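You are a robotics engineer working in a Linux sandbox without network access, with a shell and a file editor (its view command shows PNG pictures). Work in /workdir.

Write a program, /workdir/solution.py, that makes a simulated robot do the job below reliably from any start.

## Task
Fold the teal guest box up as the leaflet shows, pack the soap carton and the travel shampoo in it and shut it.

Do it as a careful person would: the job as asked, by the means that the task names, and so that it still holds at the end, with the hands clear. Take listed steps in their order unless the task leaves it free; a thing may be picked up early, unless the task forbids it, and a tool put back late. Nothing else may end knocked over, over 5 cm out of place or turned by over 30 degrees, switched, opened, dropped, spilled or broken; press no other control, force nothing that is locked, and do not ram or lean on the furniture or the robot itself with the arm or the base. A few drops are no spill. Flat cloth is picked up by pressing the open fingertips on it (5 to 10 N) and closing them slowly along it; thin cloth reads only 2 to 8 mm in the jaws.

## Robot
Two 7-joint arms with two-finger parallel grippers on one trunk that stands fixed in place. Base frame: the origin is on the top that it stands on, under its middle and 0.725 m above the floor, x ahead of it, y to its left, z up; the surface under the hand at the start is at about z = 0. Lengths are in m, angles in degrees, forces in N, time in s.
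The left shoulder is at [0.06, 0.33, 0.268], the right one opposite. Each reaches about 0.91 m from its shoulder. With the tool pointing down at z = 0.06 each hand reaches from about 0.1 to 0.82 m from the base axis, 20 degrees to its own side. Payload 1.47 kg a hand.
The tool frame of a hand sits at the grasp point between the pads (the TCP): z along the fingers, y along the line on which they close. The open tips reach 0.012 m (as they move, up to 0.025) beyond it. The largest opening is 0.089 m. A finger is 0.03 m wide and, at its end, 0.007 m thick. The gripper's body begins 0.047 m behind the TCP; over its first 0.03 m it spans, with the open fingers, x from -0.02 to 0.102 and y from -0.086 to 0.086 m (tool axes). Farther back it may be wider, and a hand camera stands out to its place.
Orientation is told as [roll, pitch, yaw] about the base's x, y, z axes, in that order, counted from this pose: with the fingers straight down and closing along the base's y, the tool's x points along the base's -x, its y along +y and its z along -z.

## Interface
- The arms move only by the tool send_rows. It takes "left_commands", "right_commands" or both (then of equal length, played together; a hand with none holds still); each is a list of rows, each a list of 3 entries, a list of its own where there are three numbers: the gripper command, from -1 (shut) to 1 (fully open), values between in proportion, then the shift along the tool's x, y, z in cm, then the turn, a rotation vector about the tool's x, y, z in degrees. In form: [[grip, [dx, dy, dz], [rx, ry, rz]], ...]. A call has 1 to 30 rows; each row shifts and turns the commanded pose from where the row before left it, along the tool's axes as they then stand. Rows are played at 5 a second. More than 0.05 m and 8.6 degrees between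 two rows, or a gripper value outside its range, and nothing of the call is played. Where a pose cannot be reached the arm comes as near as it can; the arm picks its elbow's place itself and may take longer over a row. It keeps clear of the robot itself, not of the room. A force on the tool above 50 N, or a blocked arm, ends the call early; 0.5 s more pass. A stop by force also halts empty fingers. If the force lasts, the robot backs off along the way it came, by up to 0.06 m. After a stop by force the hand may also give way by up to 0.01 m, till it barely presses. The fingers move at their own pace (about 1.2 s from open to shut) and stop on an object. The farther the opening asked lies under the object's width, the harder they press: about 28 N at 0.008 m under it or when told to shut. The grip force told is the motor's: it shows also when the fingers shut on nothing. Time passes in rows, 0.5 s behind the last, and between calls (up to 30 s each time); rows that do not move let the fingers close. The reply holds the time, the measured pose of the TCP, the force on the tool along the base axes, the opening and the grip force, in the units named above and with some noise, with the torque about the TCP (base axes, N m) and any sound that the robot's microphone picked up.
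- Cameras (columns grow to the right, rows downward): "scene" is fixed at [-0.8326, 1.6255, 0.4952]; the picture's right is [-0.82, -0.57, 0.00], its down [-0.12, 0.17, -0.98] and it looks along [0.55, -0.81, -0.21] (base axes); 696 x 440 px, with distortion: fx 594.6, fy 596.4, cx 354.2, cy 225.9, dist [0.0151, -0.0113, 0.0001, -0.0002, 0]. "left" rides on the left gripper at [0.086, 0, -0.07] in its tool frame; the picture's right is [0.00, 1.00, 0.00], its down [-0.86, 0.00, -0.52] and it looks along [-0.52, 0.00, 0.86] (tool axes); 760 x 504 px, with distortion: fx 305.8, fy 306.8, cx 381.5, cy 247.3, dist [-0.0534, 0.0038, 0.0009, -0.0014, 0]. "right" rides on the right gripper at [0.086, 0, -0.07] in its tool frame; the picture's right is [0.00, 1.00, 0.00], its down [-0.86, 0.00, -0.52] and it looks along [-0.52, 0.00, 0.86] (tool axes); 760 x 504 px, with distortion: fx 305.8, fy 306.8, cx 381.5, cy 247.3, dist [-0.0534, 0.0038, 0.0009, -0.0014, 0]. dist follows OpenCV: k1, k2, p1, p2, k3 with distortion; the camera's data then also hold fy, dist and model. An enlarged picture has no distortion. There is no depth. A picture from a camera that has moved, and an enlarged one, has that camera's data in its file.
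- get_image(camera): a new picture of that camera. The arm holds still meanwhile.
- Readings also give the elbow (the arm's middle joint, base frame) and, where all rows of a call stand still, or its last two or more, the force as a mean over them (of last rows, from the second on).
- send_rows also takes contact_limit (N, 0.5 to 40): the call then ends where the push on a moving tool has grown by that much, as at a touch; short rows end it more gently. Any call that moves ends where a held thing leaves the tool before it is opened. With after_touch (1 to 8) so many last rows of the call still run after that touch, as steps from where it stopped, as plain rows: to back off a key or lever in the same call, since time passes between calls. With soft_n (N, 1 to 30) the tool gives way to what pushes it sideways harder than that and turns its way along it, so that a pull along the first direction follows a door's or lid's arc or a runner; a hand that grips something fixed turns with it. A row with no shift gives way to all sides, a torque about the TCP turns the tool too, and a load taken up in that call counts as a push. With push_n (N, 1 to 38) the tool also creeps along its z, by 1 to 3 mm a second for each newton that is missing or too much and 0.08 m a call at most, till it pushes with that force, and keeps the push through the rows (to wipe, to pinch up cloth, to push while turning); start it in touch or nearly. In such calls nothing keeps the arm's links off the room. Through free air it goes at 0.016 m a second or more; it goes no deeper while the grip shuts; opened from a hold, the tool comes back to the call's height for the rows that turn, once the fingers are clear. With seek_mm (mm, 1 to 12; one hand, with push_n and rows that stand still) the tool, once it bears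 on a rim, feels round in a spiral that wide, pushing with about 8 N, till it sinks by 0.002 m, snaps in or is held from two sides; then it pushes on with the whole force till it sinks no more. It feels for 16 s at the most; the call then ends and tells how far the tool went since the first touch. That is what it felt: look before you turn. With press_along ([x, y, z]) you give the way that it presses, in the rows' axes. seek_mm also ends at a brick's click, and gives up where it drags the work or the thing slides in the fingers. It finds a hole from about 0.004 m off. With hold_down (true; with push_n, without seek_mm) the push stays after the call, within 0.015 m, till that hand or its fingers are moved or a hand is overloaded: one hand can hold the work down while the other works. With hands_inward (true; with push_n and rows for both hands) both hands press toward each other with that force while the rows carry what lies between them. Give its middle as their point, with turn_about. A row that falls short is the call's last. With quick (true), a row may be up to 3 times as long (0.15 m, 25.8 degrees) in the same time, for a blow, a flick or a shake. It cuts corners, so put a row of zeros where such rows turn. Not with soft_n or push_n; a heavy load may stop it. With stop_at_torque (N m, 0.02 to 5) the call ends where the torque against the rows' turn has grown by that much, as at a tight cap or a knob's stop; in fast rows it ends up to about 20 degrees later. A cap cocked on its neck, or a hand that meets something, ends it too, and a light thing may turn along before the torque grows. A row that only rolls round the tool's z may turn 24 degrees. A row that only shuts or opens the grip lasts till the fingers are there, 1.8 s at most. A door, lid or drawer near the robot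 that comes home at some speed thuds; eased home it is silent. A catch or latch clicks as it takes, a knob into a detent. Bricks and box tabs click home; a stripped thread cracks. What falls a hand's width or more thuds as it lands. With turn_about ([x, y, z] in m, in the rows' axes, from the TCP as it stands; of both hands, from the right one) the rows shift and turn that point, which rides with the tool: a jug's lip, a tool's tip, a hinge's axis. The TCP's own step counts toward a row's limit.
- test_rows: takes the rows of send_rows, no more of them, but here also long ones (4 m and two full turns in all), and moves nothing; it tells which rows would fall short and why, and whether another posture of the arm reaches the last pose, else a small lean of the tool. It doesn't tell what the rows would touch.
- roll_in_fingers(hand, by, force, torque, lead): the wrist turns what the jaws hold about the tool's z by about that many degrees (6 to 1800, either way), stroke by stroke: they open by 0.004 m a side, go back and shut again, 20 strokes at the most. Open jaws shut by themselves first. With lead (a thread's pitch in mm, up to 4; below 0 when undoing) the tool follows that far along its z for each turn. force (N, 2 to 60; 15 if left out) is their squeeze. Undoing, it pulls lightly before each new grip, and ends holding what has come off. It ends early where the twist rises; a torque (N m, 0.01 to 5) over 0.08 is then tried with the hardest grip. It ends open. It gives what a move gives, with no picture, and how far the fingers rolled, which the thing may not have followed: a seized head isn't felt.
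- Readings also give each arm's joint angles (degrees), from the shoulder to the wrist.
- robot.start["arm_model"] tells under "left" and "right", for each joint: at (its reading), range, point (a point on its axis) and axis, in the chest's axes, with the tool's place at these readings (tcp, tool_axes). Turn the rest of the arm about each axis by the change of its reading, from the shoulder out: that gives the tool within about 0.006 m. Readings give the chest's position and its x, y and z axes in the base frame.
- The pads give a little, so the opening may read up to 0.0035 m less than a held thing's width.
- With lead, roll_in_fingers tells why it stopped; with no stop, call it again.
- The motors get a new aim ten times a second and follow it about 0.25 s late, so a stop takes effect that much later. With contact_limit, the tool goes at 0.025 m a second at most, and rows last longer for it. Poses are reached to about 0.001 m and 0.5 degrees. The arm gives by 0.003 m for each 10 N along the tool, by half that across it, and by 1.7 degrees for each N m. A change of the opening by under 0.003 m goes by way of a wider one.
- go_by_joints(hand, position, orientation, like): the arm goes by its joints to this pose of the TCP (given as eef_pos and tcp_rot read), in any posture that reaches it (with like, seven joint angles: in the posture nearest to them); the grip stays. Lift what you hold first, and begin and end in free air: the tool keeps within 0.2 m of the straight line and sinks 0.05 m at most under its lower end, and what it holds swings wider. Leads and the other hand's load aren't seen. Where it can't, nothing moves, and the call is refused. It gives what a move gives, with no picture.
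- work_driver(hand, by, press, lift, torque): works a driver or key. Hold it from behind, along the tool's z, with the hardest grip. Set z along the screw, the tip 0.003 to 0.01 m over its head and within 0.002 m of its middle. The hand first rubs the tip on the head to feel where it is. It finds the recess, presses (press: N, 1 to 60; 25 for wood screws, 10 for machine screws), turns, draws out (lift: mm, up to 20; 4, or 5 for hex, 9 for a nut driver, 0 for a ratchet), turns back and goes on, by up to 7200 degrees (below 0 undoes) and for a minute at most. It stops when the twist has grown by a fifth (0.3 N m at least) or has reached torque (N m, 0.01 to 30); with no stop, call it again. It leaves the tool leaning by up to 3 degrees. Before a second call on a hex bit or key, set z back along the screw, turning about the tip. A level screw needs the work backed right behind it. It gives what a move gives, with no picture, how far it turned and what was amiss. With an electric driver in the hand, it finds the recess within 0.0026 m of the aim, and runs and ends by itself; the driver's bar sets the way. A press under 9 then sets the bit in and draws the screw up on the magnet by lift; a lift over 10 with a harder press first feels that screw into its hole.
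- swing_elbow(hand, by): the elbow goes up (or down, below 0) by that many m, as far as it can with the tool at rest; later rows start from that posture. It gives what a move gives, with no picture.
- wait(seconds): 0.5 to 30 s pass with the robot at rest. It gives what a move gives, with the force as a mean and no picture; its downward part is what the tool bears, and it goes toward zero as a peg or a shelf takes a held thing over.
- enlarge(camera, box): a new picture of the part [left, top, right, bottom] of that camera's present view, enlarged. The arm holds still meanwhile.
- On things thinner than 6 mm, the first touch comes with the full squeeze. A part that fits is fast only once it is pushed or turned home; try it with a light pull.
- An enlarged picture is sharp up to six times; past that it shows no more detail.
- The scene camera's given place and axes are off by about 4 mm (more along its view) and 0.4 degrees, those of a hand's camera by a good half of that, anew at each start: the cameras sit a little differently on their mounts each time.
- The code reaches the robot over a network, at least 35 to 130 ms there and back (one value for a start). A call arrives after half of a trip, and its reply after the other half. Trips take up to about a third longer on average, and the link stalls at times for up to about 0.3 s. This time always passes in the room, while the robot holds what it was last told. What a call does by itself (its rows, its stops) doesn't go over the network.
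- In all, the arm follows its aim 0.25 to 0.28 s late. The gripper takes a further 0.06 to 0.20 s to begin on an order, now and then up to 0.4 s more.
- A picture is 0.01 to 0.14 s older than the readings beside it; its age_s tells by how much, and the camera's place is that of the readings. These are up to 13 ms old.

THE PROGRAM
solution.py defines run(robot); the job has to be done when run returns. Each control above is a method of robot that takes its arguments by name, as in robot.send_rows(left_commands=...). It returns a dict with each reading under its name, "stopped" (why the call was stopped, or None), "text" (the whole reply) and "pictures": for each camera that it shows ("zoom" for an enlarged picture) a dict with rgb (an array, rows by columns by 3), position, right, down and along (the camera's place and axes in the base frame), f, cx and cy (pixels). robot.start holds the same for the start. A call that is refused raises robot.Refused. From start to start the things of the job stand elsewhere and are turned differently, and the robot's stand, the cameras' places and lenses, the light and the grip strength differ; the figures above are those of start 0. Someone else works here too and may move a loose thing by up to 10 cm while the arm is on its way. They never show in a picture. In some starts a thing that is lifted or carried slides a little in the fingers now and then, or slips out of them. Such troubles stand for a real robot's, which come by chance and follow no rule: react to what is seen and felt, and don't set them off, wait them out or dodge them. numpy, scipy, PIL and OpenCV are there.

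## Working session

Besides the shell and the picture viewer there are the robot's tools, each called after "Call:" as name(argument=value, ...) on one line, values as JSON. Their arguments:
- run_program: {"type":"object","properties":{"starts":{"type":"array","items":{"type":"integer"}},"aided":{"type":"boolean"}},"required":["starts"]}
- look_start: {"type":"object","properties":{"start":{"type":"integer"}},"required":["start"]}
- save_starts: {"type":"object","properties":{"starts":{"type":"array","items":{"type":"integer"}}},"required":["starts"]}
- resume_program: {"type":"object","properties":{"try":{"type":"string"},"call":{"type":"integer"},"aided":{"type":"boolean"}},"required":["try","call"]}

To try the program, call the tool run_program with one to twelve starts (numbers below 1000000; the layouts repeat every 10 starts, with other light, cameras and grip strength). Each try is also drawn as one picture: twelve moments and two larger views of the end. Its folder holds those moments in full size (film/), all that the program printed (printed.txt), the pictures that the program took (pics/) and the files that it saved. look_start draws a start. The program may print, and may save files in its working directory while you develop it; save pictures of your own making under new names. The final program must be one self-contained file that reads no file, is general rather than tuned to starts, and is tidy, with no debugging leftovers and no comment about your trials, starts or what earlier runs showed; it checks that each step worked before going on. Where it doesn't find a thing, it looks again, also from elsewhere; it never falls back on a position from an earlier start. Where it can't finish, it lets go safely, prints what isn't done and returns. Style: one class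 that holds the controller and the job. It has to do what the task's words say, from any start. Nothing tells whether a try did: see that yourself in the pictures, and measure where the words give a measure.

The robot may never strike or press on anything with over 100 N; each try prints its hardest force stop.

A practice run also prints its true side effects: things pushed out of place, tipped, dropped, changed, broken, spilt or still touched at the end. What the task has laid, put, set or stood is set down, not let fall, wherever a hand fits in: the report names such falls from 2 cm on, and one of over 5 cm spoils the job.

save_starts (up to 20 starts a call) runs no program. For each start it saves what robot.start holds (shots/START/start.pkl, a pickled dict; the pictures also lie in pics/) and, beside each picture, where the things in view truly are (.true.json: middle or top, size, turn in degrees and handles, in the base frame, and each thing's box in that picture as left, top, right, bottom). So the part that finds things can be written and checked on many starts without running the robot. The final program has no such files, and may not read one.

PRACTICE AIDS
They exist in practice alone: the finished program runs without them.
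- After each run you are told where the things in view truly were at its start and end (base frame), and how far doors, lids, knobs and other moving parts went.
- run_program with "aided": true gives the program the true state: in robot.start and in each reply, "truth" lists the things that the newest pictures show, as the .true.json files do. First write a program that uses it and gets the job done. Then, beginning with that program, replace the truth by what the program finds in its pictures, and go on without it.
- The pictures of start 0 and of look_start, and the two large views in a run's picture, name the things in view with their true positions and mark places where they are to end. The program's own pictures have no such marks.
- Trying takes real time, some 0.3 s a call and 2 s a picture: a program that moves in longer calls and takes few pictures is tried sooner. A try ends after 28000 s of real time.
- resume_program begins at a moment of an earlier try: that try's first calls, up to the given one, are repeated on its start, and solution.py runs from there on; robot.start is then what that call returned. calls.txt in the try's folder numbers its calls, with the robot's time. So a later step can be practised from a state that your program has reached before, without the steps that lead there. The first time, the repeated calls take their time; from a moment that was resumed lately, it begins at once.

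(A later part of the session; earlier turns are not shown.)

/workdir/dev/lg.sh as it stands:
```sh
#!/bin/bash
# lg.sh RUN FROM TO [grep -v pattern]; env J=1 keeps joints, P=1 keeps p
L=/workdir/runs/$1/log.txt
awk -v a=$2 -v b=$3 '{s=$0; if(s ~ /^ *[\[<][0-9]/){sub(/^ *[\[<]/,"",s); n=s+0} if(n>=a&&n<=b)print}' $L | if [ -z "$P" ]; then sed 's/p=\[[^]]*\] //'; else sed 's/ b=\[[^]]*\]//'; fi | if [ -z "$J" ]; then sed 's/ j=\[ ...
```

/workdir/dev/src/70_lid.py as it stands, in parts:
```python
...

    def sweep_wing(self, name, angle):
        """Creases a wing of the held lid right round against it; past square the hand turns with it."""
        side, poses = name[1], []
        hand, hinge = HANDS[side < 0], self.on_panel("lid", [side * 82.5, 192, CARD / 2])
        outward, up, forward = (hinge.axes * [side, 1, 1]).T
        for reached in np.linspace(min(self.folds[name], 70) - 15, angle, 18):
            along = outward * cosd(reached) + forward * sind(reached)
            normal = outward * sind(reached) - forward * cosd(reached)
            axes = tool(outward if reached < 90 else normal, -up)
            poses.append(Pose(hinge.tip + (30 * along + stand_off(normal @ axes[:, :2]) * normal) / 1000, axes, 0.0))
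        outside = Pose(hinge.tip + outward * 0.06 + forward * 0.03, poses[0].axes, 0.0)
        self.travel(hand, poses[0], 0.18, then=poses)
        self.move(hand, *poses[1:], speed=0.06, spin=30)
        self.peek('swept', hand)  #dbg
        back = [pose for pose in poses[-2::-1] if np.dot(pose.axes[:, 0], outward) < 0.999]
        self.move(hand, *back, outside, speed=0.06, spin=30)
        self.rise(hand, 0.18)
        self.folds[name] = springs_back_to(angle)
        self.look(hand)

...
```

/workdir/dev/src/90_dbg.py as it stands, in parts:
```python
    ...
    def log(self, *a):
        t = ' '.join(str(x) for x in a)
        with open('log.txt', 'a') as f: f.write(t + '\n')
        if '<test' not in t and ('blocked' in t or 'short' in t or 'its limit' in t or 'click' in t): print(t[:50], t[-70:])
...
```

```bash
cd /workdir; cp -r dev/src dev/src_040; cat > dev/lid.sh <<'EOF'
#!/bin/bash
# lid.sh RUN_start : log of the lid stage from the tuck creasing on
n=$(grep "> tuck:" /workdir/runs/$1/log.txt | head -1 | sed 's/.*<\([0-9]*\)>.*/\1/')
W=400 /workdir/dev/lg.sh $1 $n 9999 "true_up\|rise<\|<route\|park\|DONE" | sed 's/ [LR][BF]E=[0-9]*//g; s/ [LR]IW=[0-9]*//g; s/ [LR]OW=[0-9]*//g; s/ [LR]WT=[0-9]*//g; s/ [LR]LWg=[0-9]*//g; s/<crease_lid_flaps//; s/crease_lid_flaps//; s/<*shut_lid//; s/,0.001\] yaw=/]/; s/ tilt=0//; s/ e=[^F]*F/ F/; s/ w=[0-9.]*//' | cut -c1-${W:-110}
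EOF
chmod +x dev/lid.sh; for s in 27 17 22; do echo "== $s"; dev/lid.sh 040_start$s; done
```

```text
== 27
 <368> tuck: box=[0.293,0.006]90.0 BW=86 FW=86 L=-44 TF=100
 <369> tuck: box=[0.293,0.006]90.0 BW=86 FW=86 L=-44 TF=100
370  r b=[-56.6 66.5 193.] F=[-0.3,0.1,1.2] 
371 set_gap<let_go r b=[-56. 67.1 192.7] F=[0.0,-0.2,0.4] 
372 let_go r b=[-62.4 27.4 238.2] F=[-0.3,0.0,0.4] 
374 travel r b=[-225.7 -9.3 240.1] F=[-0.1,0.6,0.7] 
375  l b=[169.4 74.3 45.7] F=[0.5,0.9,1.6] 
376 set_gap<let_go l b=[58.7 -62.4 45.2] F=[-0.2,-0.5,0.1] 
377 let_go l b=[58.3 -62.8 105.1] F=[0.4,0.0,-0.5] 
 <378> : box=[0.27,0.111]176.0 BW=86 FW=88 L=-7 TF=52
380 travel l b=[-0. -118.3 127.7] F=[-1.5,0.1,0.4] 
 <381> check_box: box=[0.27,0.111]176.0 FW=88 TF=52
382  l b=[0.1 -76.7 35.1] F=[0.0,-0.6,0.4] 
383 travel r b=[-0.4 140.4 134.7] F=[-0.2,1.1,-0.3] 
384  r b=[-0.4 32.4 72.9] F=[-0.3,-3.8,5.1] 
 <385> ajar: box=[0.27,0.114]176.0 BW=87 FW=88 L=36 TF=51
386  l b=[0.3 -93.1 34.4] F=[0.2,0.5,0.5] O=[0 -2 3] row 3 (right hand): the held thing left the tool
387  l b=[0.3 -119.8 129.5] F=[1.4,-0.3,-0.6] 
 <388> : box=[0.273,0.158]176.0 BW=87 FW=88 L=25 TF=51
389  l b=[0.2 -83.8 87.6] F=[0.4,-0.1,-0.2] 
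 <390> bending: box=[0.273,0.159]176.0 BW=87 FW=88 L=25 TF=51
391  l b=[0.1 -65.2 73.2] F=[0.0,0.2,0.9] 
 <392> bent: box=[0.273,0.159]176.0 BW=87 FW=88 L=25 TF=51
 <393> bent: box=[0.273,0.159]176.0 BW=87 FW=88 L=25 TF=51
394  r b=[-2. 27. 70.7] F=[0.9,-1.5,2.7] 
 <395> entered: box=[0.276,0.206]176.0 BW=87 FW=88 L=31 TF=49
396  l b=[-0.4 -72.1 127.7] F=[0.0,1.1,0.3] 
 <397> released: box=[0.276,0.218]176.0 BW=87 FW=88 L=24 TF=45
398  r b=[-2.6 22.4 67.4] F=[-6.5,-22.5,25.9] O=[-3 15 15] 
 <399> pressed: box=[0.277,0.218]176.0 BW=87 FW=88 L=33 TF=14
400  r b=[-2.7 29.2 73.1] F=[0.4,-12.6,4.7] O=[0 11 8] 
 <403> : box=[0.277,0.23]176.0 BW=87 FW=88 L=10 TF=43
 <404> : box=[0.277,0.23]176.0 BW=87 FW=88 L=10 TF=43
== 17
 <358> tuck: box=[0.293,0.006]91.0 BW=86 FW=85 L=-44 TF=108
 <359> tuck: box=[0.293,0.006]91.0 BW=86 FW=85 L=-44 TF=108
360  r b=[-56.6 66. 190.9] F=[0.2,0.9,1.4] 
361 set_gap<let_go r b=[-56. 66. 190.8] F=[0.9,-0.4,0.2] 
362 let_go r b=[-61.5 23.5 232.5] F=[0.3,0.3,-0.7] 
364 travel r b=[-224.9 -2.7 239.8] F=[0.7,0.4,0.3] 
365  l b=[171.7 73.3 45.8] F=[-0.5,0.6,2.2] 
366 set_gap<let_go l b=[57.2 -62.4 46.1] F=[-0.6,0.1,-0.6] 
367 let_go l b=[57.5 -62.5 105.7] F=[-0.8,-0.3,0.4] 
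 <368> : box=[0.27,0.111]176.0 BW=86 FW=87 L=-7 TF=56
370 travel l b=[-0.8 -118. 127.6] F=[0.0,0.2,0.6] 
 <371> check_box: box=[0.27,0.111]176.0 FW=87 L=-7 TF=56
372  l b=[-0.1 -76.2 35.4] F=[-0.9,0.1,0.7] 
373 travel r b=[-0.4 142.2 133.3] F=[-1.3,1.0,-0.1] 
374  r b=[0.2 32.1 71.] F=[0.2,-1.9,0.4] 
 <375> ajar: box=[0.271,0.113]176.0 BW=87 FW=87 L=51 TF=55
376  l b=[-0.6 -117.4 128.3] F=[0.2,0.3,-0.3] 
 <377> : box=[0.271,0.132]176.0 BW=87 L=50 TF=55
378  l b=[-0. -80.8 84.3] F=[0.5,0.5,0.2] 
 <379> bending: box=[0.271,0.132]176.0 BW=87 FW=87 L=50 TF=55
380  l b=[-0.3 -58.7 70.9] F=[-0.6,0.8,0.7] 
 <381> bent: box=[0.271,0.133]176.0 BW=87 FW=87 L=49 TF=55
 <382> bent: box=[0.271,0.133]176.0 BW=87 FW=87 L=49 TF=55
383  r b=[-1.5 29. 68.3] F=[-0.9,-6.8,10.0] O=[0 4 -1] 
 <384> entered: box=[0.271,0.133]176.0 BW=87 FW=87 L=50 TF=52
385  l b=[1.1 -82.2 78.2] F=[1.2,1.7,0.1] O=[0 -1 3] row 4 (right hand): the held thing left the tool
386  l b=[-0.6 -96.9 127.5] F=[0.0,2.4,-0.1] O=[0 -1 5] 
 <387> released: box=[0.272,0.151]176.0 BW=87 L=50 TF=28
388  r b=[-1.4 17.9 52.3] F=[0.1,1.5,5.2] 
 <389> pressed: box=[0.272,0.15]176.0 BW=87 L=75 TF=-48
390  r b=[-0.5 24.5 68.6] F=[-0.2,-1.9,1.7] 
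 <392> : box=[0.272,0.151]176.0 BW=87 FW=87 L=39 TF=-6
 <393> : box=[0.272,0.151]176.0 BW=87 FW=87 L=39 TF=-6
== 22
 <407> tuck: box=[0.293,0.023]89.0 BW=88 FW=86 L=-48 TF=106
 <408> tuck: box=[0.293,0.023]89.0 BW=88 FW=86 L=-48 TF=106
409  r b=[-57.6 65.1 191.1] F=[-1.2,-2.5,7.7] 
410 set_gap<let_go r b=[-56.6 64.7 191.3] F=[0.3,0.7,0.1] 
411 let_go r b=[-63.5 23.5 233.4] F=[-0.1,-0.6,-0.7] 
413 travel r b=[-62.2 23.4 240.] F=[0.3,-0.3,-0.5] 
414 by_joints<travel r b=[-243.8 -11.9 240.3] F=[-0.9,0.0,0.9] 
415  l b=[150.7 78. 45.4] F=[-0.5,1.2,1.0] 
416 set_gap<let_go l b=[57.7 -62.1 44.9] F=[0.7,0.2,-0.2] 
417 let_go l b=[57.1 -60.9 106.4] F=[-0.4,0.5,-0.5] 
 <418> : box=[0.269,0.111]176.0 BW=88 FW=88 L=-10 TF=55
421 travel l b=[-0.1 -117.6 128.] F=[-0.1,1.0,0.9] 
 <422> check_box: box=[0.269,0.111]176.0 FW=88 L=-10 TF=55
423  l b=[-0.1 -77.1 34.5] F=[-0.1,0.1,-0.4] 
424 by_joints<travel r b=[-0.5 142. 229.6] F=[0.4,-0.9,-0.3] 
425 travel r b=[-0.9 143.3 133.5] F=[-0.5,-0.4,-0.1] 
426  r b=[0.1 31.1 71.] F=[-0.4,-0.6,2.7] 
 <427> ajar: box=[0.269,0.112]176.0 BW=88 FW=88 L=59 TF=54
428  l b=[0.4 -118.5 128.2] F=[0.3,0.3,0.5] 
 <429> : box=[0.269,0.112]176.0 BW=88 L=59 TF=54
430  l b=[0.3 -82.9 84.8] F=[0.4,-0.3,0.7] 
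 <431> bending: box=[0.269,0.112]176.0 BW=88 FW=88 L=60 TF=73
432  l b=[-0.3 -63.5 71.2] F=[0.2,0.6,-0.2] 
 <433> bent: box=[0.27,0.11]176.0 BW=88 FW=88 L=60 TF=102
 <434> bent: box=[0.27,0.11]176.0 BW=88 FW=88 L=60 TF=102
435  r b=[-0.4 27.4 67.1] F=[0.9,-3.0,1.1] O=[0 3 0] 
 <436> entered: box=[0.27,0.111]176.0 BW=88 FW=88 L=69 TF=100
437  l b=[-0. -116.7 128.] F=[-0.5,-0.6,0.8] 
 <438> released: box=[0.269,0.113]176.0 BW=88 FW=88 L=69 TF=98
439  r b=[-0.2 20.2 50.9] F=[-0.4,0.2,0.6] 
 <440> pressed: box=[0.269,0.115]176.0 BW=88 FW=88 L=94 TF=85
441  r b=[0.6 24.2 71.7] F=[0.5,0.0,0.3] 
 <444> : box=[0.269,0.115]176.0 BW=88 FW=88 L=94 TF=85
 <445> : box=[0.269,0.115]176.0 BW=88 FW=88 L=94 TF=85
```

```bash
cd /workdir; for s in 7 17 27 37 2 22 1 6 3; do echo -n "$s: "; awk '/DONE pack/{p=1} p' runs/040_start$s/log.txt | grep -B1 -E "> (swept|sweep_wing|ajar|crease_lid_flaps):" | grep -v "^--\|rise<\|true_up" | sed -E 's/ [LR](BE|FE|IW|OW|WT)=[0-9]+//g; s/box=.*tilt=[0-9]+//; s/ [BF]W=[0-9]+//g; s/^ +<[0-9]+> //; s/ TF=[0-9]+//' | awk '/^\[/{ if ($0 ~ /sweep_wing/ && !f) {match($0,/F=\[[^]]*\]/); printf "%s ", substr($0,RSTART,RLENGTH)}; next} {printf "%s | ", $0}' | sed 's/, /,/g; s/  */ /g; s/crease_lid_flaps/rest/; s/sweep_wing/after/g; s/LLWg/l/g; s/RLWg/r/g'; echo; done
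```

```text
7: F=[3.3,-1.5,0.5] swept: l=161 L=10 | after: l=83 L=11 | F=[2.0,-0.9,0.6] swept: l=83 L=10 r=163 | after: l=83 L=10 r=84 | rest: l=83 L=-10 r=84 | ajar: l=88 L=45 r=88 | 
17: F=[2.9,-0.4,-0.4] swept: l=161 L=12 | after: l=84 L=13 | F=[2.8,0.3,-0.4] swept: l=84 L=14 r=161 | after: l=84 L=14 r=83 | rest: L=-7 r=83 | ajar: l=88 L=51 r=88 | 
27: F=[2.3,-0.3,-0.5] swept: l=162 L=10 | after: l=84 L=10 | F=[4.4,3.5,-0.8] swept: l=84 L=13 r=159 | after: l=84 L=14 r=82 | rest: L=-7 r=82 | ajar: l=86 L=36 r=84 | 
37: F=[3.7,0.2,-1.7] swept: l=161 L=12 | after: l=84 L=12 | F=[1.8,0.8,-1.6] swept: l=84 L=13 r=162 | after: l=84 L=13 r=84 | rest: L=-9 r=83 | ajar: l=88 L=51 r=88 | 
2: F=[3.4,-1.5,-0.7] swept: l=162 L=11 | after: l=85 L=11 | F=[2.9,-0.9,-1.3] swept: l=85 L=10 r=163 | after: l=85 L=11 r=85 | rest: L=-8 r=84 | ajar: l=88 L=60 r=88 | 
22: F=[2.6,-0.5,-1.3] swept: l=161 L=12 | after: l=84 L=13 | F=[0.8,0.7,0.0] swept: l=84 L=12 r=163 | after: l=84 L=12 r=85 | rest: L=-10 r=85 | ajar: l=88 L=59 | 
1: F=[2.4,-1.1,0.1] swept: l=163 L=10 | after: l=85 L=11 | F=[3.8,1.4,-0.4] swept: l=85 L=10 r=162 | after: l=85 L=10 r=84 | rest: L=-5 r=84 | ajar: l=88 L=60 | 
6: F=[1.9,0.8,-0.5] swept: L=11 r=162 | after: L=12 r=84 | F=[1.9,-0.5,0.3] swept: l=163 L=10 r=84 | after: l=86 L=11 r=84 | rest: l=85 L=-6 | ajar: l=86 L=37 r=84 | 
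3: F=[1.9,1.1,-1.7] swept: L=11 r=162 | after: L=12 r=85 | F=[5.0,-2.4,-1.2] swept: l=162 L=10 r=85 | after: l=85 L=11 r=85 | rest: l=84 L=-5 | ajar: l=88 L=62 r=88 | 
```

```bash
cd /workdir; for s in 9 4; do echo "== $s"; n=$(grep "> beside:" runs/040_start$s/log.txt | head -1 | sed 's/.*<\([0-9]*\)>.*/\1/'); W=400 dev/lg.sh 040_start$s $((n-3)) $((n+16)) "true_up\|rise<\|<route" | sed -E 's/ L(BE|FE|IW|OW|WT)=[0-9]+//g; s/<lock_side//; s/<lock_walls//; s/,0.001\] yaw=/]/; s/ tilt=0//; s/ e=[^F]*F/ F/' | cut -c1-125; done
```

```text
== 9
274 raise_back r b=[-87.3 31.2 28.3] F=[-0.5,-0.6,0.5] w=1.9 
276 travel<roll_side l b=[126.1 -1.4 49.7] F=[0.6,0.0,0.2] w=88.6 
 <277> beside: box=[0.293,0.033,0.002] yaw=89.0 tilt=1 BW=88 RBE=87 RFE=87 RIW=14 ROW=24 RWT=44
278 roll_side l b=[79.9 0.8 64.6] F=[0.9,6.1,0.5] w=58.7 O=[-1 -7 2] 
 <279> outer up: box=[0.294,0.029,0.002] yaw=88.0 tilt=1 BW=89 RBE=88 RFE=88 RIW=140 ROW=72 RWT=-66
280 roll_side l b=[71.4 -4.5 34.] F=[-0.2,-1.1,0.2] w=53.1 row 25 (left hand): touch
281 set_gap<let_go<roll_side l b=[72.1 -4.2 33.8] F=[-0.3,0.0,1.0] w=59.7 
282 let_go<roll_side l b=[74.1 -2.3 94.6] F=[0.6,-0.6,-0.4] w=59.7 
 <283> lock_side: box=[0.298,0.034]87.0 tilt=1 BW=88 RBE=87 RFE=88 RIW=78 ROW=51 RWT=-4
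285 travel<roll_side l b=[110.5 0.9 70.6] F=[0.5,-0.4,-0.8] w=88.4 
 <286> beside: box=[0.298,0.034]87.0 tilt=1 BW=88 RBE=87 RFE=88 RIW=77 ROW=43 RWT=-6
287 roll_side l b=[75.4 0.7 67.] F=[-0.5,0.7,0.0] w=47.8 
 <288> outer up: box=[0.299,0.033,0.002] yaw=86.0 tilt=1 BW=88 RBE=89 RFE=89 RIW=77 ROW=88 RWT=-7
289 roll_side l b=[83.1 1.3 12.2] F=[0.4,-0.6,0.4] w=20.5 
290 roll_side l b=[88. 0.2 11.7] F=[-1.2,-0.2,0.6] w=7.1 row 7 (left hand): the held thing left the tool
291 roll_side l b=[88.5 -0.2 11.7] F=[-1.0,-2.3,-1.1] w=6.6 
 <292> shut: box=[0.299,0.034,0.002] yaw=87.0 tilt=1 BW=88 RBE=90 RFE=90 RIW=125 ROW=90 RWT=55
293 roll_side l b=[88.2 -0. 22.1] F=[1.2,1.8,0.4] w=6.6 O=[-2 -2 2] 
== 4
335 raise_back r b=[-89.1 32.7 27.7] F=[0.7,0.3,-0.5] w=1.9 
337 travel<roll_side l b=[127.2 -0.6 44.7] F=[0.1,-0.1,-0.8] w=89.0 
 <338> beside: box=[0.289,0.024]90.0 BW=89 RBE=86 RFE=87 RIW=14 ROW=24 RWT=46
339 roll_side l b=[79.3 0.1 63.8] F=[1.6,6.7,0.0] w=58.0 O=[-1 -6 2] 
 <340> outer up: box=[0.29,0.02]89.0 BW=90 RBE=89 RFE=87 RIW=139 ROW=72 RWT=-63
341 roll_side l b=[70.8 -3.6 38.9] F=[0.4,-0.7,0.0] w=53.6 row 24 (left hand): touch
342 set_gap<let_go<roll_side l b=[72. -3.2 38.8] F=[0.4,1.1,-0.2] w=60.0 
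343 let_go<roll_side l b=[74.2 -1.5 99.1] F=[-0.4,0.1,0.8] w=59.5 
 <344> lock_side: box=[0.293,0.025]88.0 BW=89 RBE=87 RFE=87 RIW=77 RWT=-4
347 travel<roll_side l b=[88.7 1.1 76.7] F=[0.4,1.5,0.8] w=88.9 
 <348> beside: box=[0.293,0.025]88.0 BW=89 RBE=87 RFE=87 RIW=113 ROW=21 RWT=16
349 roll_side l b=[75.4 0.3 66.7] F=[0.6,0.1,1.2] w=47.4 
 <350> outer up: box=[0.293,0.024]88.0 BW=89 RBE=94 RFE=93 RIW=113 ROW=28 RWT=24
351 roll_side l b=[82.3 0.1 12.] F=[0.0,0.4,0.7] w=19.5 
352 roll_side l b=[88. 0.7 11.5] F=[1.4,0.3,-0.1] w=5.8 
 <353> shut: box=[0.293,0.024]88.0 BW=89 RBE=88 RFE=88 RIW=138 ROW=26 RWT=39
354 roll_side l b=[88.1 0.4 21.5] F=[-0.5,0.9,-0.6] w=5.9 
```

```bash
cd /workdir; cat > /tmp/rr.py <<'EOF'
import re,sys
for s in sys.argv[2:]:
    L=open(f'/workdir/runs/{sys.argv[1]}_start{s}/log.txt').read().split('\n'); out={'L':[], 'R':[]}; prev=''
    for l in L:
        m=re.match(r'\s+<(\d+)> (raised|clamped|bent|crease_rim|beside|outer up|shut|pulled):',l)
        if l.startswith('['): prev=l
        if not m or 'shut_lid' in prev: continue
        S='R' if re.search(r'\S l p=',prev) else 'L'; d={k:int(v) for k,v in re.findall(r'(\w+)=(-?\d+)\b',l)}
        if m[2] in('raised','clamped','shut'): 
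            if m[2]=='raised': out[S].append(f"t{d.get('tilt')}")
            continue
        out[S].append(f"{m[2][:3]} {d.get(S+'OW',0)}/{d.get(S+'WT',0)}/{d.get(S+'IW',0)}" if m[2]!='beside' else f"bes S={d.get(S+'OW',0)+d.get(S+'WT',0)+d.get(S+'IW',0)}")
    print(s,' || '.join(' '.join(out[k][:6]) for k in 'RL'))
EOF
python3 /tmp/rr.py 040 7 17 27 37 2 22 1 4 6 3 9; W=400 dev/lg.sh 040_start2 130 141 "true_up\|rise<\|<route" | sed -E 's/<crease_side_flaps//; s/,0.001\] yaw=/]/; s/ tilt=0//; s/ e=[^F]*F/ F/; s/the force on the tool passed its limit//; s/<lever<fold_flap//' | cut -c1-125
```

```text
7 t0 ben 6/93/7 cre 23/47/17 bes S=87 out 89/46/17 pul 90/79/102 || t0 ben 6/96/5 cre 25/49/15 bes S=82 out 89/42/16 pul 90/88/93
17 t1 ben 5/94/6 cre 25/48/15 bes S=83 out 87/44/16 pul 90/78/103 || t0 ben 6/94/6 cre 25/48/14 bes S=81 out 88/43/16 pul 90/86/95
27 t0 ben 6/96/4 cre 25/49/15 bes S=82 out 87/44/18 pul 90/87/94 || t0 ben 6/97/2 cre 24/49/14 bes S=83 out 89/45/15 pul 90/88/92
37 t0 ben 6/95/4 cre 25/48/16 bes S=83 out 87/43/16 pul 90/84/97 || t0 ben 7/93/6 cre 26/47/16 bes S=81 out 90/41/17 pul 90/86/95
2 t0 ben 8/97/0 cre 26/50/13 bes S=83 out 87/44/15 pul 90/88/92 || t0 ben 7/98/0 cre 24/50/14 bes S=83 out 88/45/16 pul 90/88/93
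22 t1 ben 5/98/2 cre 24/50/13 bes S=84 out 88/47/14 pul 90/84/96 || t1 ben 6/93/6 cre 25/48/14 bes S=80 out 88/43/16 pul 90/86/94
1 t0 ben 6/97/2 cre 26/50/14 bes S=82 out 88/44/16 pul 90/86/95 || t0 ben 6/97/3 cre 25/50/14 bes S=82 out 90/44/16 pul 90/88/92
4 t1 ben 7/97/2 cre 24/50/14 bes S=84 out 72/-63/139 bes S=150 || t0 ben 4/98/3 cre 22/50/14
6 t0 ben 6/96/4 cre 26/49/14 bes S=83 out 89/43/17 pul 90/88/93 || t0 ben 6/98/2 cre 25/50/13 bes S=82 out 88/46/15 pul 90/88/93
3 t0 ben 6/91/8 cre 24/46/15 bes S=84 out 88/44/16 pul 90/87/94 || t1 ben 6/98/0 cre 24/50/13 bes S=85 out 90/48/14 pul 90/84/96
9 t0 ben 6/97/3 cre 25/49/14 bes S=82 out 72/-66/140 bes S=114 || t1 ben 6/95/4 cre 24/48/14
130 touch_down l b=[164.4 82.1 0.3] F=[0.1,-0.5,-1.0] w=0.2 O=[-5 -8 25] row 3 (left hand): touch
131 press_against l b=[161.5 81.4 0.3] F=[0.1,-0.2,0.4] w=0.2 O=[-2 -2 12] 
132 press_against l b=[159.5 81.8 0.3] F=[0.6,1.7,0.3] w=0.2 O=[-1 -2 13] 
133 press_against l b=[159.4 82.2 0.3] F=[2.7,6.3,1.3] w=0.2 O=[-5 -6 24] 
134 press_against l b=[158.6 82.4 0.4] F=[1.1,6.1,2.8] w=0.2 O=[-2 -1 8] 
135 press_against l b=[155.9 81.7 0.4] F=[0.6,2.2,-0.2] w=0.2 O=[-1 -2 6] 
136 press_against l b=[154.7 81.8 0.5] F=[0.8,1.1,-0.1] w=0.2 O=[-4 -6 17] 
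137 press_against l b=[152.9 81.8 0.3] F=[-0.3,0.9,1.1] w=0.2 O=[0 -2 6] row 3 (right hand):  at 53 N 
138 press_on<press_against<lever r b=[-60.9 81. 1.3] F=[-2.4,-4.8,14.7] w=0.0 
139 press_on<press_against<lever r b=[-60.8 80.9 1.1] F=[-7.2,-12.9,32.0] w=0.0 
140 press_against l b=[153.4 81.6 0.4] F=[0.0,0.8,-0.2] w=0.2 O=[-1 -3 7] row 1 (right hand):  at 53 N 
141 press_on<press_against<lever r b=[-60.6 80.9 1.3] F=[-4.2,-7.9,18.9] w=0.0 
```

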